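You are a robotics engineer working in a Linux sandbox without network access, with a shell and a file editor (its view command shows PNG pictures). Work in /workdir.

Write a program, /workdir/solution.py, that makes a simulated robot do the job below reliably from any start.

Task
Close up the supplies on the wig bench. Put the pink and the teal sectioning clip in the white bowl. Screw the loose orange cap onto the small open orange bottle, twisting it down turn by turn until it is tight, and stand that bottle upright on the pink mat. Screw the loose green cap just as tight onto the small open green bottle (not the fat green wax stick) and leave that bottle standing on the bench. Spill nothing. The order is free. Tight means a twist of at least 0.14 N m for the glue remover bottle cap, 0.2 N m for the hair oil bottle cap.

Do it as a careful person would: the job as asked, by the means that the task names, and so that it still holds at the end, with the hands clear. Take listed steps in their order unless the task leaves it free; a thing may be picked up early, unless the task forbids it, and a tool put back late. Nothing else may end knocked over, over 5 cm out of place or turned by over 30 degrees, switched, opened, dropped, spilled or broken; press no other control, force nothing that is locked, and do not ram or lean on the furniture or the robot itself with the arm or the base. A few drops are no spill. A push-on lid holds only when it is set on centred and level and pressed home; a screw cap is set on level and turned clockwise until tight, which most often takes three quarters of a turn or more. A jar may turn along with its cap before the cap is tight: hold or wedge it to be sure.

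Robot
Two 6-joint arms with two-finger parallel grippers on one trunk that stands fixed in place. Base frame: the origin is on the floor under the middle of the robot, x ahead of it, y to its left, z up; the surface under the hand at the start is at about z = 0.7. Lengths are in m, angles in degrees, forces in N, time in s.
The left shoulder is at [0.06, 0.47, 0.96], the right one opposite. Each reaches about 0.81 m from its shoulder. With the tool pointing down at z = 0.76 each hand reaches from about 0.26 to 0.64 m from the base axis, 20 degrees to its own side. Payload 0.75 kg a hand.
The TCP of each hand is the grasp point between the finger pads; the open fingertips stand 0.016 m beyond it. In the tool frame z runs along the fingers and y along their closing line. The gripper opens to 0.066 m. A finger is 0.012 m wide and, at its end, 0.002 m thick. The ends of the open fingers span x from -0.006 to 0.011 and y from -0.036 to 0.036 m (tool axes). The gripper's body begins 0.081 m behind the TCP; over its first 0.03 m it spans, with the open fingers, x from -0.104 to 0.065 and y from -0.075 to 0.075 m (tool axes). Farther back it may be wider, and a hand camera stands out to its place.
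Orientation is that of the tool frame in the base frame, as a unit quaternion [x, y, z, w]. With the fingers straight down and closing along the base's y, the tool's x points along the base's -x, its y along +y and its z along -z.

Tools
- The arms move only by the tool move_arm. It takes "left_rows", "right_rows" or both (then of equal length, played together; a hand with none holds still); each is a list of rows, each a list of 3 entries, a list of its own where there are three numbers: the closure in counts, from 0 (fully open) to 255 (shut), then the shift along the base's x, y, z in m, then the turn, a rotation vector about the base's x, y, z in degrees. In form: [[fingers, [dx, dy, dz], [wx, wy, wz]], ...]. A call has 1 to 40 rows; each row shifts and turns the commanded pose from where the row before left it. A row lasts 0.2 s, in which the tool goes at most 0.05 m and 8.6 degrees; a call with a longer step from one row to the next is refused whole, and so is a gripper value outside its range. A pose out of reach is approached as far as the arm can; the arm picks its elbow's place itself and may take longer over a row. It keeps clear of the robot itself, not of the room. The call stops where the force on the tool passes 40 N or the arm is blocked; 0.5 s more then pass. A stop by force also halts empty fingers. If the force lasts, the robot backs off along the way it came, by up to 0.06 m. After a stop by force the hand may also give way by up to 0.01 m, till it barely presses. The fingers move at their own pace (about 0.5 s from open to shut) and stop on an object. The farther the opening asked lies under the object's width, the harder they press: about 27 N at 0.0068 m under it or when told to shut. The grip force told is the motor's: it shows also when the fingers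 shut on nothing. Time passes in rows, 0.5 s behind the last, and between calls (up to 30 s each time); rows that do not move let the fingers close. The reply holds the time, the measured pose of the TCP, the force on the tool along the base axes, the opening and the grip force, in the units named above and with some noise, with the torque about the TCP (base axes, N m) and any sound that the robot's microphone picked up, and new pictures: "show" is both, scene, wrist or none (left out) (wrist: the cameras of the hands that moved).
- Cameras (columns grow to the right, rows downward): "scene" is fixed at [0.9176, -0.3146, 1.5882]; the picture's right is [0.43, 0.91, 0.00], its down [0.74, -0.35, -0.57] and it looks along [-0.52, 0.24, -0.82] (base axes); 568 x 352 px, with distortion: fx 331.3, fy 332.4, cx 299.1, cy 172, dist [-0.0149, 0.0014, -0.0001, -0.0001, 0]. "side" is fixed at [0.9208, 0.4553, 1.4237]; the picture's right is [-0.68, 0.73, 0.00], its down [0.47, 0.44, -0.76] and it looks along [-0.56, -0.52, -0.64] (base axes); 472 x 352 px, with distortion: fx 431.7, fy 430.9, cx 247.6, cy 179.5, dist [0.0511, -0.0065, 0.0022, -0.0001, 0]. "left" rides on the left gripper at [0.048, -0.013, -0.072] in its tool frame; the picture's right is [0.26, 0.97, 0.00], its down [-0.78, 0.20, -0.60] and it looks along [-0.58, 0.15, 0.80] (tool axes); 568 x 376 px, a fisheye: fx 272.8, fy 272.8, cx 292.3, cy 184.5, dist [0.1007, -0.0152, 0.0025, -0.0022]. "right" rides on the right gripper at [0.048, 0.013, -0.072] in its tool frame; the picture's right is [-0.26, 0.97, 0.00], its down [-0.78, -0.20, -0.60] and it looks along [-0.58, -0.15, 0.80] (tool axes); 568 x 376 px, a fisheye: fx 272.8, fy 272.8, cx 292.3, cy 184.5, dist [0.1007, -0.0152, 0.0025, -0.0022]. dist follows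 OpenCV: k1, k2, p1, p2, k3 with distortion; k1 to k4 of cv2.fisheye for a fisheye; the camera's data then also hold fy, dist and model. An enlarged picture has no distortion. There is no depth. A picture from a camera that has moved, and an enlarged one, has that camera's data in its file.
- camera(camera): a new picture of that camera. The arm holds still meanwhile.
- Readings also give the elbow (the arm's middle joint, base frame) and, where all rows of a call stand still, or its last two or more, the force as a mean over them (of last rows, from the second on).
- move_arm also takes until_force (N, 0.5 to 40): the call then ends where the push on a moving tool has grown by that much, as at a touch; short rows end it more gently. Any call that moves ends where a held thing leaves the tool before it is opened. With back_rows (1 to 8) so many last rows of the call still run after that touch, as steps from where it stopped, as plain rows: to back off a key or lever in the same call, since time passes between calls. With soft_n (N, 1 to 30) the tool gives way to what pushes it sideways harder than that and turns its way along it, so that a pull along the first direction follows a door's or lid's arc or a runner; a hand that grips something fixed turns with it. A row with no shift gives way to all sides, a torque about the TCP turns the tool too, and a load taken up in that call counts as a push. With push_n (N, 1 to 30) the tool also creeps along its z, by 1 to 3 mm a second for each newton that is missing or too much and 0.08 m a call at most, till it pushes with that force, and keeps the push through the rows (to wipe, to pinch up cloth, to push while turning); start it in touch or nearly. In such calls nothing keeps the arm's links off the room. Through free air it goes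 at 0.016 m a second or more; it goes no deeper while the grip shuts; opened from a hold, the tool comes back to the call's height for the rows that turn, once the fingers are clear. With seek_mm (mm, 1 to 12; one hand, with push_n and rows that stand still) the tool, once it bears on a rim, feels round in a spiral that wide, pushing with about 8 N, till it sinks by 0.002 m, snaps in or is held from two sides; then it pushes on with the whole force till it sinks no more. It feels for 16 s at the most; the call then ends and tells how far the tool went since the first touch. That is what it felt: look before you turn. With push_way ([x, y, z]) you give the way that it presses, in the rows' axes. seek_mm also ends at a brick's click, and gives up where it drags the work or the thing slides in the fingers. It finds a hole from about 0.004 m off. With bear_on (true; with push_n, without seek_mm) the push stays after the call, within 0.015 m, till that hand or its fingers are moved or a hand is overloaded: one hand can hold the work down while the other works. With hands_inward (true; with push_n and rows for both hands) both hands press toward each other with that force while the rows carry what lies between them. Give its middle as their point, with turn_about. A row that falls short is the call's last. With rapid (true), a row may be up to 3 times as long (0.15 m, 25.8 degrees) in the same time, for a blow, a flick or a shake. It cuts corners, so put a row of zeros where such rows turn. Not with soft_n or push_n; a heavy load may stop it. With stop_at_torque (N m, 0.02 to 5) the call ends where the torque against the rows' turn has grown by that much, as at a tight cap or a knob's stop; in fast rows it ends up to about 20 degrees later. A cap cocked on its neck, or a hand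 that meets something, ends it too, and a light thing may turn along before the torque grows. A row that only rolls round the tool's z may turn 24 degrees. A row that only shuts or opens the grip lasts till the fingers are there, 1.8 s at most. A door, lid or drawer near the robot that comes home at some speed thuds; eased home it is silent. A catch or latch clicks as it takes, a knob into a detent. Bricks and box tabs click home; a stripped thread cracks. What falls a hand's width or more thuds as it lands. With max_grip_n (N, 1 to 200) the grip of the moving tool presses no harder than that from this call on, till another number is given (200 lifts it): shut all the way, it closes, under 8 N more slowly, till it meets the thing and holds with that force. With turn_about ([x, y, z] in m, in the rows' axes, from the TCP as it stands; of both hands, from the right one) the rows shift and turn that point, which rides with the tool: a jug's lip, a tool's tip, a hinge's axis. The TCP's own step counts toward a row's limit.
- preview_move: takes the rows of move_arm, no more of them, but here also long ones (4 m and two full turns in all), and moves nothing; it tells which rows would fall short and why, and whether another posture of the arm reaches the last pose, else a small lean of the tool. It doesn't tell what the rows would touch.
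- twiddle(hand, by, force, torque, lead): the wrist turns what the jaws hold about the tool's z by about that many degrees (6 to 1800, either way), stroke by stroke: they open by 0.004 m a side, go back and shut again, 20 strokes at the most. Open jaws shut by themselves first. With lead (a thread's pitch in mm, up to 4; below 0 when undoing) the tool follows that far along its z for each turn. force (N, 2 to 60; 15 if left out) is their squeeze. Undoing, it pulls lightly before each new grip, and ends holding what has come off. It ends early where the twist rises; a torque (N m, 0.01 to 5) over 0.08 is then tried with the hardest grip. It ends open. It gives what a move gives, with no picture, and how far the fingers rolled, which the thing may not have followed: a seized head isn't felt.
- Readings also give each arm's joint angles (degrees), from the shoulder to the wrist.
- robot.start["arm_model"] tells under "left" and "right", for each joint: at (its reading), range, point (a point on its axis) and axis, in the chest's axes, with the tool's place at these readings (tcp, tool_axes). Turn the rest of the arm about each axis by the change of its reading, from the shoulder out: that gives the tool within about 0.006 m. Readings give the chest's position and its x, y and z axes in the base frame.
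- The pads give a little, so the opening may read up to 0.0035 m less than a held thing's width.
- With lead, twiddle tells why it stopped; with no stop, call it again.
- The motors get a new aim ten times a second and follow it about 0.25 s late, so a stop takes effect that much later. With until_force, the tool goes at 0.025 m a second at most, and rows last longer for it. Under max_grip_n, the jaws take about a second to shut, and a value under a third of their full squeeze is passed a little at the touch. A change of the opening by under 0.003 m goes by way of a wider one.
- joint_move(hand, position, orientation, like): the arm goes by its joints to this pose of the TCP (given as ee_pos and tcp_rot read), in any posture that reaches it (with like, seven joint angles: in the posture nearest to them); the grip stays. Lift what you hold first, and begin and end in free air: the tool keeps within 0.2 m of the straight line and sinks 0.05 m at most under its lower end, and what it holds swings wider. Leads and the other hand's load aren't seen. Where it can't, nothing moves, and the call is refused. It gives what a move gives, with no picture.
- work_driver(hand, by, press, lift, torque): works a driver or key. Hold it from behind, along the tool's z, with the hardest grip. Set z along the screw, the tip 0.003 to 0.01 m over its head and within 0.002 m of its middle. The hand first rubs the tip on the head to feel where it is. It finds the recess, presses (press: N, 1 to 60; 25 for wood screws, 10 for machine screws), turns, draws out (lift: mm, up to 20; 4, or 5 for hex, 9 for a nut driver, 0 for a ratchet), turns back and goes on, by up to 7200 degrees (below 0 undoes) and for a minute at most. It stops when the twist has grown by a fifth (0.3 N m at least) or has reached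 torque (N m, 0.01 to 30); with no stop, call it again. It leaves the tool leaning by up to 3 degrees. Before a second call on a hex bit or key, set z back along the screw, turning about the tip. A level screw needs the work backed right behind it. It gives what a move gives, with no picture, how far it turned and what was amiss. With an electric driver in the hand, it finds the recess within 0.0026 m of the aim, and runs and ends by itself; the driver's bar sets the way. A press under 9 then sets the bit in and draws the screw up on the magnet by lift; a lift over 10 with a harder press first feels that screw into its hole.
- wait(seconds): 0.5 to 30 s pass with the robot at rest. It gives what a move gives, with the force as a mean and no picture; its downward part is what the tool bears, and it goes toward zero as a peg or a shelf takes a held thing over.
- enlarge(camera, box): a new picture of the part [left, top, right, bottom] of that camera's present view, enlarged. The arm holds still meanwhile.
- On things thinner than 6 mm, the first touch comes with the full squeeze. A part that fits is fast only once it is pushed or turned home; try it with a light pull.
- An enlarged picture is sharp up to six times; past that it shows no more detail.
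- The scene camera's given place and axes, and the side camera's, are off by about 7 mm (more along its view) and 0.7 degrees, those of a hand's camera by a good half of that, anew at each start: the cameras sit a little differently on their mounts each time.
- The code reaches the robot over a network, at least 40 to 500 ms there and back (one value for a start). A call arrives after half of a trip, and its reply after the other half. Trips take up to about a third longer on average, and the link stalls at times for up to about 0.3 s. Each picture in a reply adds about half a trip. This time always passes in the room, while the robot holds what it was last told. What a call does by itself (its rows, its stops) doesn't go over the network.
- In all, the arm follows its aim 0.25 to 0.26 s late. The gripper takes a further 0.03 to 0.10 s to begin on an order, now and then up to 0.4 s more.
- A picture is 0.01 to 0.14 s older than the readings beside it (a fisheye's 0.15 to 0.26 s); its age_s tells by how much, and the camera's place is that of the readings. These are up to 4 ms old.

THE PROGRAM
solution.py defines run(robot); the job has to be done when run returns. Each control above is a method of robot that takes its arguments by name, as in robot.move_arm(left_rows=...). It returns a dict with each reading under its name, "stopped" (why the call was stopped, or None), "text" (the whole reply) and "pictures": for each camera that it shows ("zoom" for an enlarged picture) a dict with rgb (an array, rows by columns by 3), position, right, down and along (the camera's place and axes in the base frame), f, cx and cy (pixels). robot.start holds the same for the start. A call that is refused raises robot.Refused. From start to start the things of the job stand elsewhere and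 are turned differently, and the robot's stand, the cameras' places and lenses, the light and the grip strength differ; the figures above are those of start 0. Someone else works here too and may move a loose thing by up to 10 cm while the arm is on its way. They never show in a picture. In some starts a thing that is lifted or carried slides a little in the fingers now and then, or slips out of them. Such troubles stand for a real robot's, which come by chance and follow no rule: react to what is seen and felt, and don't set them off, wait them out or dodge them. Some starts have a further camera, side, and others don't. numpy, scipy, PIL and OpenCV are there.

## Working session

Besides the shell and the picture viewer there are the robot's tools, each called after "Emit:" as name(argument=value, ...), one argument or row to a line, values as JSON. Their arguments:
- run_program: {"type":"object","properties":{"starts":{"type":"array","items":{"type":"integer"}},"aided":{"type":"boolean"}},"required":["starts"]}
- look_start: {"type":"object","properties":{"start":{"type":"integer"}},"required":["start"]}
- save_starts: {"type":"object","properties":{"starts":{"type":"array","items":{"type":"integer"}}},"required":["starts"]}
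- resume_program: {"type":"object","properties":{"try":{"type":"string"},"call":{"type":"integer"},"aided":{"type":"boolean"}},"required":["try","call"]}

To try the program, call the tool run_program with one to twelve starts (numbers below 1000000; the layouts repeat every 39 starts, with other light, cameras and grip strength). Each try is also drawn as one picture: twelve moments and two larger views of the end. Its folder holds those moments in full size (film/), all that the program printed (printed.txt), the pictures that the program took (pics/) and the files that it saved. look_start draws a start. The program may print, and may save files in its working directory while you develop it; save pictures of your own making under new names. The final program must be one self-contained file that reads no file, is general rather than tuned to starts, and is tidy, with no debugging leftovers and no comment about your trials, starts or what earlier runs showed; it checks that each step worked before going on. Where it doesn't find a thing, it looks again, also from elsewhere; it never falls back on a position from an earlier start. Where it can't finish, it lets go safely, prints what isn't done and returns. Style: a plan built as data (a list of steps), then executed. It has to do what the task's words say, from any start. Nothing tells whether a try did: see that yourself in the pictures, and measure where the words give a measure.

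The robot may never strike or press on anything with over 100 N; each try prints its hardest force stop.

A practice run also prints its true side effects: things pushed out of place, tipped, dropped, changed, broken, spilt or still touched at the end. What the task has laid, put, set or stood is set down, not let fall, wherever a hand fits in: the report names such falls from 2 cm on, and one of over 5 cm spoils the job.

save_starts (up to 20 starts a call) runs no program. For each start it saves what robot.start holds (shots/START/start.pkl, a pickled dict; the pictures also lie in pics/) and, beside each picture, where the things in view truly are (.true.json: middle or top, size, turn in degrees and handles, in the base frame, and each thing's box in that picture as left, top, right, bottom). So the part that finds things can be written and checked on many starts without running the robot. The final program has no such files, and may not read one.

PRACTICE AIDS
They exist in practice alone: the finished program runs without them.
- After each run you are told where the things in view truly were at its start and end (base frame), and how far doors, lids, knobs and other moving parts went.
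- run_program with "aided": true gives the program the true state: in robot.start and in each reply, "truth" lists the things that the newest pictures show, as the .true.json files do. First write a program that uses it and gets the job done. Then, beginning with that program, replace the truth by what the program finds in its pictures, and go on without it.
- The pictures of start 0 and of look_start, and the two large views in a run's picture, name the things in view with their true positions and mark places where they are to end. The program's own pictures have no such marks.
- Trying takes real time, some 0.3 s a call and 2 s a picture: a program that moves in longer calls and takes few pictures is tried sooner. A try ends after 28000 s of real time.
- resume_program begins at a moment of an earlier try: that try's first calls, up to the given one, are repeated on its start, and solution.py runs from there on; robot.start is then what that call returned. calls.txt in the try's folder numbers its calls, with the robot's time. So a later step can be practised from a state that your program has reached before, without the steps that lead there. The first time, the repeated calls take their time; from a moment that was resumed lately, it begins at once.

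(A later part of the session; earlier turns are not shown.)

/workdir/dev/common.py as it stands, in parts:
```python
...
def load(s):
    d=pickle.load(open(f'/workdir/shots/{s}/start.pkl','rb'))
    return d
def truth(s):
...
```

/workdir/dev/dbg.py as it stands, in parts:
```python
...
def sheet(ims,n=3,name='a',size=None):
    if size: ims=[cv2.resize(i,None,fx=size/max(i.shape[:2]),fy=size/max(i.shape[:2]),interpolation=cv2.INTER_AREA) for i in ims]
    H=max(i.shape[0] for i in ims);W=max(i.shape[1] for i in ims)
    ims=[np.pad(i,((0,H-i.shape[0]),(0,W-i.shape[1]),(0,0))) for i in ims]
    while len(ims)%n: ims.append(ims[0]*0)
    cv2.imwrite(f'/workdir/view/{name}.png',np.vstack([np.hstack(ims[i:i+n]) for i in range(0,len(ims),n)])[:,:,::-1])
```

```bash
cd /workdir && ls -la . dev src runs && cat dev/k.py dev/runner.py
```

```text
.:
total 48
drwxr-xr-x  9 agent agent 4096 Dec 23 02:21 .
drwxr-xr-x 22 root  root  4096 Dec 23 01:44 ..
drwxr-xr-x  2 agent agent 4096 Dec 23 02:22 dev
drwxr-xr-x  2 agent agent 4096 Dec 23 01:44 pics
drwxr-xr-x  6 agent agent 4096 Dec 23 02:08 runs
drwxr-xr-x 42 agent agent 4096 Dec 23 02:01 shots
-rw-r--r--  1 agent agent 7250 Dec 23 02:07 solution.py
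drwxr-xr-x  2 agent agent 4096 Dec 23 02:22 src
drwxr-xr-x  3 agent agent 4096 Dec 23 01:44 start0
drwxr-xr-x  2 agent agent 4096 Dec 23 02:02 view

dev:
total 84
drwxr-xr-x 2 agent agent  4096 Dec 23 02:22 .
drwxr-xr-x 9 agent agent  4096 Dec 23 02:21 ..
-rw-r--r-- 1 agent agent  1202 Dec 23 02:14 boxpose.py
-rw-r--r-- 1 agent agent   127 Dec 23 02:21 build.py
-rw-r--r-- 1 agent agent  2324 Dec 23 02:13 cam0.py
-rw-r--r-- 1 agent agent   574 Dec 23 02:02 common.py
-rw-r--r-- 1 agent agent  1030 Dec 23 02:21 dbg.py
-rw-r--r-- 1 agent agent  5338 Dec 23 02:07 k.py
-rw-r--r-- 1 agent agent  3222 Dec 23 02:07 kin0.py
-rw-r--r-- 1 agent agent  2116 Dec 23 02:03 lib0.py
-rw-r--r-- 1 agent agent  5818 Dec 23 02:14 reg0.py
-rw-r--r-- 1 agent agent   101 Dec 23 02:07 runner.py
-rw-r--r-- 1 agent agent 23215 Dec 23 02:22 sol.py
-rw-r--r-- 1 agent agent  1734 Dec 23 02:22 t_find.py

runs:
total 24
drwxr-xr-x 6 agent agent 4096 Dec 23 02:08 .
drwxr-xr-x 9 agent agent 4096 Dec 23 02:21 ..
drwxr-xr-x 4 agent agent 4096 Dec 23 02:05 003_start0
drwxr-xr-x 4 agent agent 4096 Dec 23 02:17 004_start0
drwxr-xr-x 4 agent agent 4096 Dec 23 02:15 004_start12
drwxr-xr-x 4 agent agent 4096 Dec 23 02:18 004_start25

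src:
total 36
drwxr-xr-x 2 agent agent  4096 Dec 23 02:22 .
drwxr-xr-x 9 agent agent  4096 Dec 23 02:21 ..
-rw-r--r-- 1 agent agent  3217 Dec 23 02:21 10_base.py
-rw-r--r-- 1 agent agent 10249 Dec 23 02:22 20_view.py
-rw-r--r-- 1 agent agent  9749 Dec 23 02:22 30_bench.py
import pickle, time, numpy as np, cv2
from scipy.spatial.transform import Rotation as Rot
np.set_printoptions(precision=4, suppress=True, linewidth=160)
DOWN = Rot.from_matrix(np.diag([-1., 1., -1.]))
def rz(a): return Rot.from_rotvec([0, 0, a], degrees=True)
class X:
    def __init__(s, robot):
        s.r = robot; s.last = robot.start; s.log = [('start', {}, robot.start)]
        s.grip = {'left': 0, 'right': 0}; s.T = {}
        s.note(robot.start)
    def note(s, d):
        for t in d.get('truth', []) or []: s.T[t['name']] = t
    def call(s, name, **k):
        try: d = getattr(s.r, name)(**k)
        except s.r.Refused as e:
            print('REFUSED', name, e); return None
        s.log.append((name, k, d)); s.note(d)
        if 'left_ee_pos' in d: s.last = d
        return d
    def pose(s, h): return np.array(s.last[h + '_ee_pos']), Rot.from_quat(s.last[h + '_tcp_rot'])
    def rel(s, h, dp, dw=(0, 0, 0), step=0.03, still=0, turn=7, **k):
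        dp = np.array(dp, float); dw = np.array(dw, float)
        n = int(max(1, np.ceil(np.linalg.norm(dp) / step), np.ceil(np.linalg.norm(dw) / turn)))
        rows = [[s.grip[h], (dp / n).tolist(), (dw / n).tolist()]] * n + [[s.grip[h], [0, 0, 0], [0, 0, 0]]] * still
        return s.call('move_arm', **{h + '_rows': rows}, **k)
    def go(s, h, p, R=None, **k):
        p0, R0 = s.pose(h); R = R or R0
        d = s.rel(h, np.array(p) - p0, (R * R0.inv()).as_rotvec(degrees=True), **k)
        p1, R1 = s.pose(h)
        print(len(s.log) - 1, 'go', h, np.array(p), 'err mm', ((p1 - p) * 1e3).round(1), 'deg', (R1 * R.inv()).as_rotvec(degrees=True).round(1), 'F', s.last[h + '_ft_force'], 'M', s.last[h + '_moment'], 't', s.last['clock'], d and d['stopped'])
        return d
    def show(s, h, tag=''):
        p, R = s.pose(h); d = s.last
        print(len(s.log) - 1, tag, h, p, (R * DOWN.inv()).as_rotvec(degrees=True).round(1), 'F', d[h + '_ft_force'], 'M', d[h + '_moment'], 'w', d[h + '_width'], d[h + '_gripper_force'], 'q', d[h + '_joint angles'], 't', d['clock'], d['stopped'])
    def save(s): pickle.dump(s.log, open('log.pkl', 'wb'))
SIDE = {'left': 1, 'right': -1}
UPPER, FORE, HAND, CRANK = 0.30585, 0.3, 0.19974, np.radians(11.227)
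def shoulder(h): return np.array([0.06, 0.47 * SIDE[h], 0.96])
def Rx(a): return Rot.from_rotvec([a, 0, 0]).as_matrix()
def Ry(a): return Rot.from_rotvec([0, a, 0]).as_matrix()
def Rz(a): return Rot.from_rotvec([0, 0, a]).as_matrix()
def fk(h, q):
    a = np.radians(q); s = -SIDE[h]
    R1 = Rz(s * a[0]); R2 = R1 @ Ry(a[1] + CRANK); R3 = R1 @ Ry(a[1] + a[2])
    R = R3 @ Rz(s * a[3]) @ Ry(a[4]) @ Rz(s * a[5])
    return shoulder(h) + UPPER * R2[:, 2] + FORE * R3[:, 2] + HAND * R[:, 2], R
def ik(h, p, R):
    s = -SIDE[h]; w = p - HAND * R[:, 2] - shoulder(h)
    az = np.arctan2(w[1], w[0]); d = np.linalg.norm(w)
    if d > UPPER + FORE: return None
    down = np.arctan2(np.hypot(w[0], w[1]), w[2])
    up = down - np.arccos((UPPER**2 + d**2 - FORE**2) / (2 * UPPER * d))
    fo = down + np.arccos((FORE**2 + d**2 - UPPER**2) / (2 * FORE * d))
    W = (Rz(az) @ Ry(fo)).T @ R
    sg = 1 if W[0, 2] >= 0 else -1
    r = np.arctan2(sg * W[1, 2], sg * W[0, 2]); b = sg * np.arccos(np.clip(W[2, 2], -1, 1))
    V = (Rz(r) @ Ry(b)).T @ W
    return np.degrees([s * az, up - CRANK, fo - up + CRANK, s * r, b, s * np.arctan2(V[1, 0], V[0, 0])])
def tool(yaw, lean=0): return Rz(np.radians(yaw)) @ Ry(np.radians(180 - lean))
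def azim(h, p): d = np.array(p[:2]) - shoulder(h)[:2]; return np.degrees(np.arctan2(d[1], d[0]))
def joints(d, h): return np.delete(np.array(d[h + '_joint angles']), 2)
def rv(R): return Rot.from_matrix(R).as_rotvec(degrees=True)
def ex(w): return Rot.from_rotvec(w, degrees=True).as_matrix()
class A:
    def __init__(s, x, h): s.x = x; s.h = h; s.sync()
    def meas(s): d = s.x.last; return np.array(d[s.h + '_ee_pos']), Rot.from_quat(d[s.h + '_tcp_rot']).as_matrix()
    def sync(s): s.p, s.R = s.meas()
    def rep(s, tag, d):
        p, R = s.meas(); L = s.x.last; h = s.h
        qc, qm = ik(h, s.p, s.R), ik(h, p, R)
        extra = [l[:260] for l in (d['text'].split('\n') if d else []) if not l.startswith(('left_', 'right_', 'chest', 'truth', 'clock')) and 'allow a turn' not in l]
        print(len(s.x.log) - 1, tag, h[0], p, 'e', ((p - s.p) * 1e3).round(1), 'lag', None if qc is None or qm is None else (qc - qm).round(2), 'q', joints(L, h), 'F', L[h + '_ft_force'], 'M', L[h + '_moment'], 'w', L[h + '_width'], L[h + '_gripper_force'], 't', L['clock'], *extra)
    def go(s, p=None, R=None, tag='go', **k):
        p = s.p if p is None else np.array(p, float); R = s.R if R is None else R
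        d = s.x.rel(s.h, p - s.p, rv(R @ s.R.T), **k); s.p, s.R = p, R; s.rep(tag, d); return d
    def by(s, dp, **k): return s.go(s.p + dp, **k)
    def jm(s, p, R):
        q = ik(s.h, np.array(p, float), R)
        d = s.x.call('joint_move', hand=s.h, position=list(map(float, p)), orientation=Rot.from_matrix(R).as_quat().tolist(), like=np.insert(q, 2, 0).tolist())
        if d: s.p, s.R = np.array(p, float), R
        s.rep('jm', d); return d
    def pic(s): return s.x.call('camera', camera=s.h)
    def grip(s, c, **k): s.x.grip[s.h] = c; return s.go(tag='grip%d' % c, **k)
    def radial(s, p, lean=0, dyaw=0, roll=0): return tool(azim(s.h, p) + dyaw, lean) @ Rz(np.radians(roll))
def run(robot):
    x = X(robot)
    try: body(x, A(x, 'left'), A(x, 'right'))
    finally: x.save()
```

```bash
cd /workdir && cat src/10_base.py src/20_view.py src/30_bench.py dev/build.py dev/dbg.py dev/common.py dev/t_find.py
```

```text
"""Close up the supplies on the wig bench.

The job is built as a list of steps (make_plan) and then executed (run). The scene camera gives a
map of the bench top. Every picture of a hand camera is matched against that map, which tells where
the hand truly is; things are found by colour and measured by their outlines.
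"""
import copy
import itertools
from dataclasses import dataclass

import cv2
import numpy as np
from scipy.optimize import least_squares
from scipy.spatial.transform import Rotation

BENCH = 0.70
UP = np.array([0.0, 0.0, 1.0])

CAP_RADIUS, CAP_HEIGHT = 0.012, 0.016
BOTTLE_RADIUS, BOTTLE_HEIGHT = 0.017, 0.093
LABEL_BOTTOM, LABEL_TOP = 0.0085, 0.0555
COLLAR_RADIUS, COLLAR_HEIGHT = 0.0113, 0.0765
NECK_RADIUS, NECK_FOOT, MOUTH_RADIUS = 0.009, 0.078, 0.0079
BOWL_RADIUS, BOWL_HEIGHT = 0.065, 0.057
CLIP_LENGTH, CLIP_WIDTH, CLIP_HEIGHT = 0.11, 0.015, 0.014
MAT_LENGTH, MAT_WIDTH, MAT_HEIGHT = 0.32, 0.12, 0.003

FULL_OPENING = 0.066
FINGERTIP = 0.016


class Trouble(Exception):
    """A step did not work out; it may be tried again."""


# ---------------------------------------------------------------- geometry

def turn(vector):
    """Rotation matrix of a rotation vector in degrees."""
    return Rotation.from_rotvec(vector, degrees=True).as_matrix()


def turn_of(matrix):
    return Rotation.from_matrix(matrix).as_rotvec(degrees=True)


def about_y(angle):
    c, s = np.cos(np.radians(angle)), np.sin(np.radians(angle))
    return np.array([[c, 0, s], [0, 1, 0], [-s, 0, c]])


def about_z(angle):
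    c, s = np.cos(np.radians(angle)), np.sin(np.radians(angle))
    return np.array([[c, -s, 0], [s, c, 0], [0, 0, 1]])


def heading(angle):
    """Level unit vector(s) at an angle in degrees."""
    a = np.radians(angle)
    return np.stack([np.cos(a), np.sin(a), np.zeros_like(a)], -1)


def bearing(vector):
    return np.degrees(np.arctan2(vector[..., 1], vector[..., 0]))


def wrap(angle, period=360.0):
    return (angle + period / 2) % period - period / 2


def norm(vector):
    return np.linalg.norm(vector, axis=-1)


def unit(vector):
    return vector / (norm(vector)[..., None] + 1e-12)


def apart(a, b):
    """Distance seen from above."""
    return norm((a - b)[..., :2])


def over(point, height):
    """The point at that height over the bench."""
    return np.array([point[0], point[1], BENCH + height])


def tilt_of(axis):
    return np.degrees(np.arccos(np.clip(axis[2], -1, 1)))


def lattice(*axes):
    return np.array(list(itertools.product(*axes)), float)


@dataclass
class Pose:
    p: np.ndarray
    R: np.ndarray

    def __matmul__(self, other):
        return Pose(self.p + self.R @ other.p, self.R @ other.R)

    def __call__(self, points):
        return self.p + np.asarray(points) @ self.R.T

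    def inverse(self):
        return Pose(-self.R.T @ self.p, self.R.T)

    def shifted(self, shift):
        return Pose(self.p + shift, self.R)

    def turned(self, rotation, centre):
        return Pose(centre + rotation @ (self.p - centre), rotation @ self.R)

    def nudged(self, change):
        """Shifted by change[:3] (mm) and turned by change[3:] (degrees)."""
        return Pose(self.p + change[:3] / 1000, turn(change[3:]) @ self.R)


# ---------------------------------------------------------------- pictures

WOOD_CHROMA = np.array([0.13, -0.11], np.float32)
# Hue angle, its tolerance and the least saturation, in the plane of log(R/G) and log(B/G).
HUES = {"orange": (298, 18, 0.38), "green": (214, 18, 0.19), "teal": (178, 17, 0.16), "pink": (27, 22, 0.22)}


def blur(image, sigma):
    return cv2.GaussianBlur(image, (0, 0), sigma)


def shrink(image, factor):
    return image if factor == 1 else cv2.resize(image, None, fx=1 / factor, fy=1 / factor, interpolation=cv2.INTER_AREA)


def erode(mask, size):
    return cv2.erode(mask.astype(np.uint8), np.ones((size, size), np.uint8)) > 0


def pick(image, pixels):
    """The image's values at fractional pixels; zero outside it."""
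    flat = pixels.reshape(-1, 2).astype(np.float32)
    padded = np.resize(flat, (len(flat) // 512 + 1, 512, 2))
    values = cv2.remap(image, padded, None, cv2.INTER_LINEAR)
    return values.reshape((-1,) + image.shape[2:])[:len(flat)].reshape(pixels.shape[:-1] + image.shape[2:])


class View:
    """A picture with its camera. `free` is 1 where the robot does not hide the scene."""

    def __init__(self, picture):
        axes = np.array([picture["right"], picture["down"], picture["along"]], float).T
        self.pose = Pose(np.array(picture["position"], float), Rotation.from_matrix(axes).as_matrix())
        self.focal = np.array([picture["f"], picture.get("fy", picture["f"])])
        self.centre = np.array([picture["cx"], picture["cy"]])
        self.model, self.dist = picture.get("model"), picture.get("dist")
        self.rgb = np.asarray(picture["rgb"])
        red, green, blue = cv2.split(np.log(blur(self.rgb.astype(np.float32), 0.6) + 20))
        self.tones = cv2.merge([(red + green + blue) / 3, red - green, blue - green])
        self.wood = np.array([5.0, *WOOD_CHROMA], np.float32)
        self.free = np.zeros(self.rgb.shape[:2], np.float32)
        self.free[2:-2, 2:-2] = 1
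        if self.model == "fisheye":
            rows, columns = np.indices(self.free.shape)
            self.free[np.hypot(columns - self.centre[0], rows - self.centre[1]) > 1.15 * self.focal[0]] = 0

    def project(self, points):
        local = (points - self.pose.p) @ self.pose.R
        k = self.dist
        if self.model == "fisheye":
            radius = np.hypot(local[..., 0], local[..., 1]) + 1e-12
            angle = np.minimum(np.arctan2(radius, local[..., 2]), 1.5)
            flat = local[..., :2] * (angle * np.polyval([*k[::-1], 1], angle ** 2) / radius)[..., None]
        else:
            flat = np.clip(local[..., :2] / np.maximum(local[..., 2:], 1e-3), -20, 20)
            if k is not None:
                x, y = flat[..., 0], flat[..., 1]
                square = np.minimum(x * x + y * y, 2)
                gain = np.polyval([k[4], k[1], k[0], 1], square)
                flat = np.stack([x * gain + 2 * k[2] * x * y + k[3] * (square + 2 * x * x),
                                 y * gain + 2 * k[3] * x * y + k[2] * (square + 2 * y * y)], -1)
        return flat * self.focal + self.centre

    def scale(self, point):
        """Pixels per metre at that point."""
        return self.focal[0] / norm(point - self.pose.p)

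    def sees(self, points):
        return pick(self.free, self.project(points)) > 0.99

    def hide(self, points):
        """Marks the convex body with these corners as hiding the scene."""
        cv2.fillConvexPoly(self.free, cv2.convexHull(self.project(points).astype(np.int32)), 0)

    def strength(self, colour):
        """How much of that colour each pixel has."""
        light = self.tones[..., 0] - self.wood[0]
        if colour in ("light", "dark"):
            return light if colour == "light" else -light
        chroma = self.tones[..., 1:] - self.wood[1:] + WOOD_CHROMA
        along, across = (chroma @ heading(HUES[colour][0] + a)[:2].astype(np.float32) for a in (0, 90))
        return np.maximum(along - 0.5 * np.abs(across), 0)

    def mask(self, colour):
        """1 where a pixel has that colour, else 0."""
        light = self.tones[..., 0] - self.wood[0]
        chroma = self.tones[..., 1:] - self.wood[1:] + WOOD_CHROMA
        if colour == "white":
            found = (norm(chroma) < 0.1) & (light > -0.15)
        elif colour == "wood":
            found = (norm(chroma - WOOD_CHROMA) < 0.085) & (light > -0.5)
        else:
            hue, tolerance, saturation = HUES[colour]
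            found = (np.abs(wrap(bearing(chroma) - hue)) < tolerance) & (norm(chroma) > saturation)
        return found.astype(np.float32)


# ---------------------------------------------------------------- outlines
# An outline is a list of (points, tangents, outward directions, colour inside), in the thing's frame.

def arc(radius, height, angles, colour, outward=None):
    radial = heading(angles)
    out = radial if outward is None else np.broadcast_to(outward, radial.shape)
    return radius * radial + height * UP, heading(angles + 90), out, colour


def segment(start, end, outward, colour, count=10):
    points = np.linspace(start, end, count)
    return points, np.broadcast_to(unit(points[-1] - points[0]), points.shape), \
        np.broadcast_to(outward, points.shape), colour


def flanks(radius, bottom, top, eye, colour):
    """The two sides of an upright cylinder as the eye sees them."""
    half = np.degrees(np.arccos(min(radius / norm(eye[:2]), 1)))
    sides = heading(bearing(eye) + np.array([-half, half]))
    return [segment(radius * side + bottom * UP, radius * side + top * UP, side, colour) for side in sides]


def cap_outline(colour, eye):
    near = bearing(eye) + np.linspace(-75, 75, 21)
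    return [arc(CAP_RADIUS, 0, near + (0 if eye[2] > 0 else 180), colour, -UP),
            arc(CAP_RADIUS - 0.0003, CAP_HEIGHT - 0.0002, near + (180 if eye[2] > CAP_HEIGHT else 0), colour, UP),
            *flanks(CAP_RADIUS, 0.001, CAP_HEIGHT - 0.001, eye, colour)]


def body_outline(colour, eye):
    near = bearing(eye) + np.linspace(-60, 60, 17)
    return [arc(BOTTLE_RADIUS, LABEL_BOTTOM, near, colour, -UP), arc(BOTTLE_RADIUS, LABEL_TOP, near, colour, UP),
            *flanks(BOTTLE_RADIUS, LABEL_BOTTOM + 0.003, LABEL_TOP - 0.008, eye, colour)]


def bottle_outline(colour, eye):
    near, around = bearing(eye) + np.linspace(-70, 70, 17), np.arange(0.0, 360, 12)
    return body_outline(colour, eye) + [
        arc(COLLAR_RADIUS, COLLAR_HEIGHT, near, colour, -UP), arc(NECK_RADIUS, NECK_FOOT, near, colour, UP),
        arc(MOUTH_RADIUS, BOTTLE_HEIGHT, around, "light", -heading(around))]


FINGER_EDGES = [((0.0094, 0.0031, 0.0135), (0.0131, 0.0099, -0.0040), (1, 0, 0)),
                ((0.0070, -0.0005, 0.0158), (0.0, -0.0005, 0.0158), (0, -1, 0)),
                ((-0.0014, -0.0002, 0.0135), (-0.0098, 0.0021, -0.0100), (0, -1, 0))]


def finger_outline(colour, eye):
    """The ends of the fully open fingers."""
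    inner = np.array([0, FULL_OPENING / 2, 0])
    return [segment((start + inner) * side, (end + inner) * side, outward * side, colour)
            for start, end, outward in np.array(FINGER_EDGES) for side in ([1, 1, 1], [1, -1, 1])]


def find_edges(view, outline, pose, reach, channels):
    """For each visible outline point: the point, the edge's pixel near it, its normal and its contrast."""
    found = []
    for points, tangents, outward, colour in outline:
        if colour not in channels:
            channels[colour] = blur(view.strength(colour), 0.8)
        pixels = view.project(pose(points))
        normals = unit(view.project(pose(points + 1e-4 * tangents)) - pixels)[:, ::-1] * [1, -1]
        normals *= np.sign(((view.project(pose(points + 1e-4 * outward)) - pixels) * normals).sum(1))[:, None]
        span = max(reach * view.scale(pose.p), 2.5)
        steps = np.arange(-span, span + 0.1, 0.25)
        line = pixels[:, None] + steps[:, None] * normals[:, None]
        inside, outside = (pick(channels[colour], line + side * normals[:, None]) for side in (-1.5, 1.5))
        fall = inside - outside
        best = (fall * (1 - 0.4 * (steps / span) ** 2)).argmax(1)
        index = np.arange(len(points))
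        seen = pick(view.free, pixels) > 0.99
        found.append([part[seen] for part in (points, line[index, best], normals, fall[index, best])])
    return [np.concatenate(part) for part in zip(*found)]


def search_outline(view, outline, colour, pose, shifts):
    """The pose, among those so shifted, whose outline has the most contrast."""
    contrast = np.zeros(len(shifts))
    for points, _, outward, inside in outline(colour, pose.inverse()(view.pose.p)):
        channel = blur(view.strength(inside), max(0.0005 * view.scale(pose.p), 0.8))
        inner, outer = (view.project(pose(points + side * outward) + shifts[:, None]) for side in (-0.0012, 0.0012))
        contrast += (np.clip(pick(channel, inner) - pick(channel, outer), -0.3, 0.3) * pick(view.free, outer)).sum(1)
    return pose.shifted(shifts[contrast.argmax()])


def fit_outline(view, outline, colour, pose, leeway, reach=0.005):
    """Moves the pose, within its leeway (mm and degrees), till the outline lies on the picture's edges.

    Returns the pose and the share of the outline that was found there.
    """
    change, channels, support = np.zeros(6), {}, 0.0
    leeway = np.maximum(leeway, 1e-3)
    slack = max(0.0003 * view.scale(pose.p), 0.6)
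    for share in (1, 0.6, 0.35, 0.2, 0.2):
        now = pose.nudged(change)
        points, edges, normals, contrast = find_edges(
            view, outline(colour, now.inverse()(view.pose.p)), now, reach * share, channels)
        weight = np.clip((contrast - 0.02) / 0.06, 0, 1)
        if weight.sum() < 8:
            return pose, 0.0

        def misses(x):
            return ((view.project(pose.nudged(x * leeway)(points)) - edges) * normals).sum(1) / slack

        x = change / leeway
        for softness in (6, 3, 1.5) if share > 0.5 else (2, 1):
            trust = np.sqrt(weight / (1 + (misses(x) / softness / max(1, 4 * share)) ** 2))
            x = least_squares(lambda y: np.r_[trust * misses(y), y], x, method="lm", max_nfev=30).x
        change = x * leeway
        support = np.mean(weight * (np.abs(misses(x)) < 2))
    return pose.nudged(change), support


# ---------------------------------------------------------------- the bench map

CELL = 0.0015
LEVELS = (8, 4, 2, 1)
TALLEST = 0.13


def texture(tones, valid):
    """Band-passed tones of even contrast."""
    weight = valid.astype(np.float32)[..., None]
    fine, coarse = (blur(tones * weight, s) / (blur(weight, s)[..., None] + 1e-4) for s in (1.2, 3.6))
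    band = (fine - coarse) * weight
    power = blur((band * band).sum(2), 3.6) / (blur(weight, 3.6) + 1e-4)
    return band / np.sqrt(power + 1.5e-5)[..., None]


class Bench:
    """The bench top as seen from above: its texture, and how high things may stand on it."""

    def __init__(self):
        x, y = np.meshgrid(0.11 + CELL * np.arange(544), -0.84 + CELL * np.arange(1120), indexing="ij")
        points = np.dstack([x, y, np.full_like(x, BENCH)]).astype(np.float32)
        self.points = {level: shrink(points, level) for level in LEVELS}
        self.total = {level: np.zeros_like(self.points[level]) for level in LEVELS}
        self.weight = {level: np.zeros_like(self.points[level][..., :1]) for level in LEVELS}
        self.ground = self.points[4]
        self.heights = np.full(self.ground.shape[:2], TALLEST, np.float32)

    def flatten(self, view, level, window):
        """The view's tones on a window of the map, and where they are valid."""
        finer = max(level // 2, 1)
        points = self.points[finer][tuple(slice(a // finer, b // finer) for a, b in window)]
        pixels = view.project(points).astype(np.float32)
        steep = apart(points, view.pose.p) < 3 * (view.pose.p[2] - BENCH)
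        tones, free = (cv2.remap(image, pixels, None, cv2.INTER_LINEAR) for image in (view.tones, view.free))
        return shrink(tones, level // finer), shrink(free * steep, level // finer) > 0.99

    def window(self, view):
        """The rows and columns of the map that the view shows, or None."""
        whole = [(0, size) for size in self.points[1].shape[:2]]
        cells = np.argwhere(self.flatten(view, 8, whole)[1]) * 8
        if len(cells) < 30:
            return None
        return [(max(low - 16, 0), min(high + 24, size)) for low, high, (_, size) in zip(cells.min(0), cells.max(0), whole)]

    def wood_tone(self, view, middle):
        points = self.ground[(apart(self.ground, middle) < 0.3) & view.sees(self.ground)]
        tones = pick(view.tones, view.project(points))
        tones = tones[tones[:, 0] > 4.4]
        return np.median(tones, 0) if len(tones) > 100 else view.wood

    def add(self, view):
        """Takes the view's texture into the map; bare wood counts most."""
        window = self.window(view)
        for level in LEVELS if window else ():
            tones, valid = self.flatten(view, level, window)
            wooden = (norm(tones[..., 1:] - view.wood[1:]) < 0.06) & (np.abs(tones[..., 0] - view.wood[0]) < 0.3)
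            weight = (valid * (0.2 + blur(wooden.astype(np.float32), 3) ** 2))[..., None]
            part = tuple(slice(a // level, b // level) for a, b in window)
            self.total[level][part] += weight * texture(tones, valid)
            self.weight[level][part] += weight

    def register(self, view, leeway=(20, 20, 20, 4, 4, 4)):
        """Corrects the view's pose by matching it to the map. Returns the share of it that matches."""
        window, start, match = self.window(view), view.pose, 0.0
        prior = np.diag(1 / np.square(leeway))
        for level, rounds in zip(LEVELS, (7, 4, 4, 3) if window else ()):
            part = tuple(slice(a // level, b // level) for a, b in window)
            known = self.weight[level][part][..., 0] > 0
            mapped = self.total[level][part] / (self.weight[level][part] + 1e-6)
            mapped /= np.sqrt(blur((mapped ** 2).sum(2), 4) + 0.05)[..., None]
            for _ in range(rounds):
                tones, valid = self.flatten(view, level, window)
                valid &= known
                shown = texture(tones, valid)
                both, first, second = (blur(a.sum(2) * valid, 4) for a in (mapped * shown, mapped ** 2, shown ** 2))
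                alike = np.clip(both / np.sqrt(first * second + 1e-4) + (0.5 if level == 8 else 0), 0, 1)
                weight = (alike if level == 8 else alike ** 2 / (1.1 - alike)) * erode(valid, 5) / 60
                used = weight > 3e-4
                rays = (self.points[level][part][used] - view.pose.p)[:, None]
                dx, dy = (slope[used] for slope in np.gradient((mapped + shown) / 2, CELL * level, axis=(0, 1)))
                shift = np.stack([dx, dy, -(dx * rays[..., 0] + dy * rays[..., 1]) / rays[..., 2]], -1)
                jacobian = np.concatenate([shift / 1000, np.radians(np.cross(rays, shift))], -1).reshape(-1, 6)
                weighted = jacobian.T * np.repeat(weight[used], 3)
                so_far = np.r_[1000 * (view.pose.p - start.p), turn_of(view.pose.R @ start.R.T)]
                view.pose = view.pose.nudged(np.linalg.solve(
                    weighted @ jacobian + prior, weighted @ (shown - mapped)[used].ravel() - prior @ so_far))
                match = np.sum(valid & (alike > 0.6)) / max(valid.sum(), 1)
        return match

    def carve(self, view):
        """Whatever the view looks through, to bare wood or the mat, is free room."""
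        flat = cv2.morphologyEx(view.mask("pink"), cv2.MORPH_OPEN, np.ones((15, 15), np.uint8))
        clear = erode((view.mask("wood") + flat) * view.free, 3).astype(np.float32)
        for height in np.arange(0, TALLEST, 0.01):
            unsure = self.heights > height
            through = pick(clear, view.project(self.ground[unsure] + (height + 0.003) * UP)) > 0.99
            self.heights[unsure] = np.where(through, height, self.heights[unsure])

    def cells(self, points):
        """Where points lie on `ground`, as pixels."""
        return ((points - self.ground[0, 0])[..., 1::-1]) / (4 * CELL)


# ---------------------------------------------------------------- finding things

def ring(radius, heights, angles):
    return np.array([radius * heading(float(angle)) + height * UP for angle in angles for height in heights])


def probes(kind, colour):
    """Groups of (points, colour, wanted) that tell a thing. Round things have their x toward the camera."""
    if kind == "cap":
        return [(np.r_[ring(0.006, [CAP_HEIGHT], range(0, 360, 60)), ring(0.009, [0.009], (-40, 0, 40))], colour, True),
                (np.r_[ring(0.019, [0], range(-90, 91, 45)), ring(0.019, [CAP_HEIGHT], range(90, 271, 45))], colour, False),
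                (np.r_[ring(0.028, [0], range(-90, 91, 30)), ring(0.028, [CAP_HEIGHT], range(90, 271, 30))], "wood", True)]
    if kind == "bottle":
        return [(ring(BOTTLE_RADIUS - 0.001, (0.018, 0.028, 0.038, 0.047), (-40, 0, 40)), colour, True),
                (np.r_[ring(BOTTLE_RADIUS - 0.001, [0.065], (-40, 0, 40)), ring(NECK_RADIUS, [0.087], [0])], "white", True),
                (np.r_[ring(0.025, (0.015, 0.04), (-90, 90)), ring(0.023, [0], (-45, 0, 45))], colour, False)]
    if kind == "bowl":
        return [(np.r_[ring(0.056, [BOWL_HEIGHT], range(0, 360, 20)), ring(0.03, [0.04], range(0, 360, 60))], colour, True),
                (ring(0.075, [BOWL_HEIGHT], range(80, 281, 20)), colour, False),
                (ring(0.085, [0], range(-60, 61, 20)), "wood", True)]
    along = np.linspace(-0.048, 0.048, 13)
    return [(lattice(along, [0], [0.009]), colour, True),
            (lattice(along[::2], (-0.022, 0.022), [0.008]), colour, False),
            (lattice((-0.085, -0.072, 0.072, 0.085), [0], [0.008]), colour, False)]


@dataclass
class Thing:
    kind: str
    colour: str
    at: np.ndarray = None
    yaw: float = 0.0

    def __str__(self):
        return f"{self.colour} {self.kind}"

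    def scores(self, views, spots):
        """How well the thing would fit the views at each spot and turn: (spots, yaws, scores)."""
        masks = [{colour: view.mask(colour) for colour in {self.colour, "white", "wood"}} for view in views]
        middle = spots + {"bottle": 0.02, "bowl": 0.05}.get(self.kind, 0.009) * UP
        hints = sum(pick(mask[self.colour] * view.free, view.project(middle)) for view, mask in zip(views, masks))
        spots = spots[hints > 0.3 * np.maximum(sum(view.sees(middle) for view in views), 1)]
        yaws = np.arange(0.0, 180, 5) if self.kind == "clip" else np.zeros(1)
        spots, yaws = np.repeat(spots, len(yaws), 0), np.tile(yaws, len(spots))
        scores = np.ones(len(spots))
        for local, colour, wanted in probes(self.kind, self.colour):
            hits, seen = 0.0, 0.0
            for view, mask in zip(views, masks):
                angles = (yaws if self.kind == "clip" else bearing(view.pose.p - spots))[:, None]
                pixels = view.project(spots[:, None] + local[:, :1] * heading(angles)
                                      + local[:, 1:2] * heading(angles + 90) + local[:, 2:] * UP)
                free, coloured = pick(view.free, pixels), pick(mask[colour], pixels)
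                hits, seen = hits + free * (coloured if wanted else 1 - coloured), seen + free
            scores *= ((hits + 0.05) / (seen + 0.1)).mean(1) ** (0.5 if colour == "wood" else 1)
        return spots, yaws, scores

    def search(self, views, spots, least=0.4):
        """Takes the spot that fits best. Returns its score, or 0 if none fits."""
        spots, yaws, scores = self.scores(views, spots)
        if not len(scores) or scores.max() < least:
            return 0.0
        best = scores.argmax()
        close = (scores > 0.93 * scores[best]) & (apart(spots, spots[best]) < 0.02)
        self.at = over(spots[close].mean(0), 0)
        self.yaw = yaws[best] + wrap(yaws[close] - yaws[best], 180).mean()
        return scores[best]


import glob,sys
open('/workdir/dev/sol.py','w').write(''.join(open(f).read() for f in sorted(glob.glob('/workdir/src/*.py'))))
import sys; sys.path.insert(0,'/workdir/dev')
import build, pickle
import sol
from sol import *
from common import load, truth
np.set_printoptions(precision=2,suppress=True,linewidth=170)
def readpose(d,h): return Pose(np.array(d[h+'_ee_pos']),Rotation.from_quat(d[h+'_tcp_rot']).as_matrix())
def draw(v,outline,colour,pose,im=None,col=(0,0,255)):
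    im=v.rgb.copy() if im is None else im
    for pts,*_ in outline(colour,pose.inverse()(v.pose.p)):
        for u in v.project(pose(pts)): cv2.circle(im,tuple(np.round(u).astype(int)),1,col,-1)
    return im
def sheet(ims,n=3,name='a',size=None):
    if size: ims=[cv2.resize(i,None,fx=size/max(i.shape[:2]),fy=size/max(i.shape[:2]),interpolation=cv2.INTER_AREA) for i in ims]
    H=max(i.shape[0] for i in ims);W=max(i.shape[1] for i in ims)
    ims=[np.pad(i,((0,H-i.shape[0]),(0,W-i.shape[1]),(0,0))) for i in ims]
    while len(ims)%n: ims.append(ims[0]*0)
    cv2.imwrite(f'/workdir/view/{name}.png',np.vstack([np.hstack(ims[i:i+n]) for i in range(0,len(ims),n)])[:,:,::-1])
import pickle, json, glob, numpy as np, cv2, os
def load(s):
    d=pickle.load(open(f'/workdir/shots/{s}/start.pkl','rb'))
    return d
def truth(s):
    T={}
    clips=[]
    for f in glob.glob(f'/workdir/shots/{s}/pics/*.true.json'):
        for t in json.load(open(f))['things']:
            if t['name']=='sectioning clip': clips.append(t)
            else: T[t['name']]=t
    for c in ('pink','teal','black'):
        j=T.get(c+' clip jaw')
        if j and clips:
            T[c]=min(clips,key=lambda t:np.linalg.norm(np.array(t['centre'])-j['centre']))
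    return T
from dbg import *
import time
NAMES={('bowl','white'):'tint bowl',('clip','pink'):'pink',('clip','teal'):'teal',('bottle','orange'):'glue remover bottle',('bottle','green'):'hair oil bottle',('cap','orange'):'glue remover bottle cap',('cap','green'):'hair oil bottle cap'}
def fingers(v,P,w):
    for s in (-1,1):
        pts=np.array([[-.004,0,.018],[.011,0,.018],[-.004,.004,.018],[.011,.004,.018],[-.03,0,-.06],[.024,0,-.06],[-.03,.04,-.06],[.024,.04,-.06],[.02,.024,-.03]]); pts[:,1]=s*(pts[:,1]+w/2-0.001)
        t=np.linspace(0,1,6)[:,None,None,None]; v.hide(P((pts[:,None]*t+pts[None]*(1-t)).reshape(-1,3)))
for s in map(int,sys.argv[1:]):
    d=load(s);T=truth(s);B=Bench();t0=time.time()
    m=T['heat mat']; M=Pose(np.array(m['top']),about_z(m['yaw']-82))
    T.setdefault('glue remover bottle cap',{'centre':M([-.04,.3,0])});T.setdefault('hair oil bottle cap',{'centre':M([-.05,.22,0])})
    mid=(np.array(d['left_ee_pos'])+d['right_ee_pos'])/2+[.15,0,0]; V=[];o='%2d '%s
    for c in ('scene','side','left','right'):
        v=View(d['pictures'][c])
        if c in('left','right'): fingers(v,readpose(d,c),.066)
        v.wood=B.wood_tone(v,mid)
        if c!='scene': o+='%.2f '%B.register(v,*([(12,12,12,1,1,1)] if c=='side' else []))
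        B.add(v);V.append(v)
    t1=time.time(); P=B.points[2].reshape(-1,3); P=P[apart(P,mid)<.6]
    for VV in (V,V[:1]):
      for k,n in NAMES.items():
        th=Thing(*k); sp,y,sc=th.scores(VV,P); near=apart(sp,np.array(T[n]['centre']))<.04; far=apart(sp,np.array(T[n]['centre']))>.07
        a,b=sc[near].max(initial=0),sc[far].max(initial=0); o+=' %2d/%2d%s'%(a*99,b*99,'!' if b>a*.8 or a<.4 else ' ')
      o+=' |'
    print(o,'%.0f %.0f'%(t1-t0,time.time()-t1),flush=True)
```

View /workdir/start0/pics/000_scene.png

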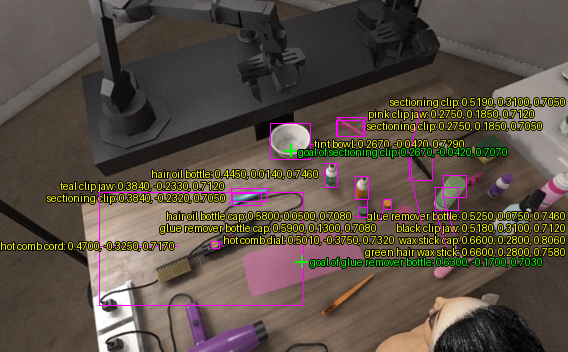

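```bash
cd /workdir/dev && python -c "
from dbg import *
d=load(0); T=truth(0)
for k,v in T.items(): print(k,{a:b for a,b in v.items() if a not in('name','box')})
sheet([d['pictures'][c]['rgb'] for c in ('scene','side','left','right')],2)
print(d['text'][:1500])
"; cat ../runs/004_start0/calls.txt | head -20; ls ../runs/004_start0 ../runs/004_start0/film
```

```text
tint bowl {'centre': [0.267, -0.042, 0.729], 'size': [0.132, 0.129, 0.057], 'yaw': -1.0, 'tilt': 0, 'foot_top_z': [0.7, 0.757]}
glue remover bottle {'centre': [0.525, 0.075, 0.746], 'size': [0.034, 0.034, 0.093], 'yaw': 12.0, 'tilt': 0, 'foot_top_z': [0.7, 0.793]}
heat mat {'top': [0.63, -0.17, 0.703], 'size': [0.31, 0.116], 'yaw': 82.0}
hair oil bottle {'centre': [0.445, 0.014, 0.746], 'size': [0.034, 0.034, 0.093], 'yaw': 90.0, 'tilt': 0, 'foot_top_z': [0.7, 0.793]}
pink clip jaw {'centre': [0.275, 0.185, 0.712], 'handles': [[0.23, 0.162, 0.721]], 'moves': 'turns', 'axis': [0.44, -0.9, 0.0], 'pivot': [0.253, 0.174, 0.71], 'now': -0.0, 'shut_open': [0.0, 28.0]}
teal clip jaw {'centre': [0.384, -0.233, 0.712], 'handles': [[0.382, -0.283, 0.721]], 'moves': 'turns', 'axis': [1.0, -0.03, 0.0], 'pivot': [0.383, -0.257, 0.71], 'now': -0.0, 'shut_open': [0.0, 28.0]}
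black clip jaw {'centre': [0.518, 0.31, 0.712], 'handles': [[0.468, 0.31, 0.721]], 'moves': 'turns', 'axis': [-0.02, -1.0, 0.0], 'pivot': [0.494, 0.31, 0.71], 'now': -0.0, 'shut_open': [0.0, 28.0]}
wax stick cap {'centre': [0.66, 0.28, 0.806], 'size': [0.049, 0.049, 0.034], 'yaw': -78.0, 'tilt': 0, 'foot_top_z': [0.789, 0.823]}
hot comb cord {'centre': [0.47, -0.325, 0.717], 'corners': [[0.55, -0.652, 0.788], [0.466, -0.093, 0.703], [0.431, -0.104, 0.703], [0.55, -0.652, 0.788]], 'top_z': 0.81}
glue remover bottle cap {'centre': [0.59, 0.13, 0.708], 'size': [0.024, 0.024, 0.016], 'yaw': -90.0, 'tilt': 0, 'foot_top_z': [0.7, 0.716]}
green hair wax stick {'centre': [0.66, 0.28, 0.758], 'size': [0.046, 0.046, 0.093], 'yaw': -78.0, 'tilt': 0, 'foot_top_z': [0.712, 0.805]}
hair oil bottle cap {'centre': [0.58, 0.05, 0.708], 'size': [0.024, 0.024, 0.016], 'yaw': -90.0, 'tilt': 0, 'foot_top_z': [0.7, 0.716]}
hot comb dial {'centre': [0.501, -0.375, 0.732], 'handles': [[0.501, -0.375, 0.735]], 'moves': 'turns', 'axis': [-0.01, -0.01, -1.0], 'pivot': [0.501, -0.375, 0.731], 'now': 0.0, 'shut_open': [0.0, 240.0]}
pink {'centre': [0.275, 0.185, 0.705], 'size': [0.11, 0.015, 0.01], 'yaw': 26.0, 'tilt': 0, 'foot_top_z': [0.7, 0.71]}
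teal {'centre': [0.384, -0.232, 0.705], 'size': [0.11, 0.015, 0.01], 'yaw': 88.0, 'tilt': 0, 'foot_top_z': [0.7, 0.71]}
black {'centre': [0.519, 0.31, 0.705], 'size': [0.11, 0.015, 0.01], 'yaw': -1.0, 'tilt': 0, 'foot_top_z': [0.7, 0.71]}
clock: 0.0
left_ee_pos: [0.3656, 0.2029, 1.0338]
left_tcp_rot: [0.001, 1.0, 0.003, -0.004]
left_ft_force: [-0.4, -0.5, 0.1]
left_moment: [-0.05, -0.01, -0.01]
left_width: 0.0659
left_gripper_force: 0.2
left_joint angles: [41.1, 9.5, 0.0, 82.9, 0.1, 88.3, 40.9]
left_elbow: [0.1421, 0.399, 1.2458]
right_ee_pos: [0.3363, -0.1098, 1.0271]
right_tcp_rot: [0.0, 1.0, -0.005, -0.004]
right_ft_force: [0.3, -1.1, -0.2]
right_moment: [0.03, 0.01, 0.01]
right_width: 0.0659
right_gripper_force: 0.0
right_joint angles: [52.5, 19.5, 0.0, 69.7, -0.1, 91.6, 52.4]
right_elbow: [0.155, -0.346, 1.2232]
chest position: [-0.0001, -0.0002, 0.9601]
chest axes: [[1.0, 0.0, 0.0], [0.0, 1.0, 0.0], [0.0, 0.0, 1.0]]
1 2.7 s joint_move
2 5.7 s joint_move
3 5.9 s camera
4 6.3 s enlarge
5 6.6 s enlarge
6 7.0 s enlarge
7 7.3 s enlarge
8 9.8 s joint_move
9 10.1 s camera
10 12.7 s move_arm
11 14.8 s move_arm
12 16.8 s move_arm
13 18.8 s move_arm
14 21.9 s move_arm
15 24.9 s move_arm
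16 29.8 s move_arm
17 32.9 s move_arm
18 35.9 s move_arm
19 40.7 s move_arm
20 42.6 s move_arm
../runs/004_start0:
calls.txt
film
film.png
log.pkl
pics
printed.txt
reg.pkl
solution.py

../runs/004_start0/film:
00_0s.png
01_6s.png
02_19s.png
03_41s.png
04_52s.png
05_64s.png
06_74s.png
07_87s.png
08_100s.png
09_120s.png
10_135s.png
11_143s.png
```

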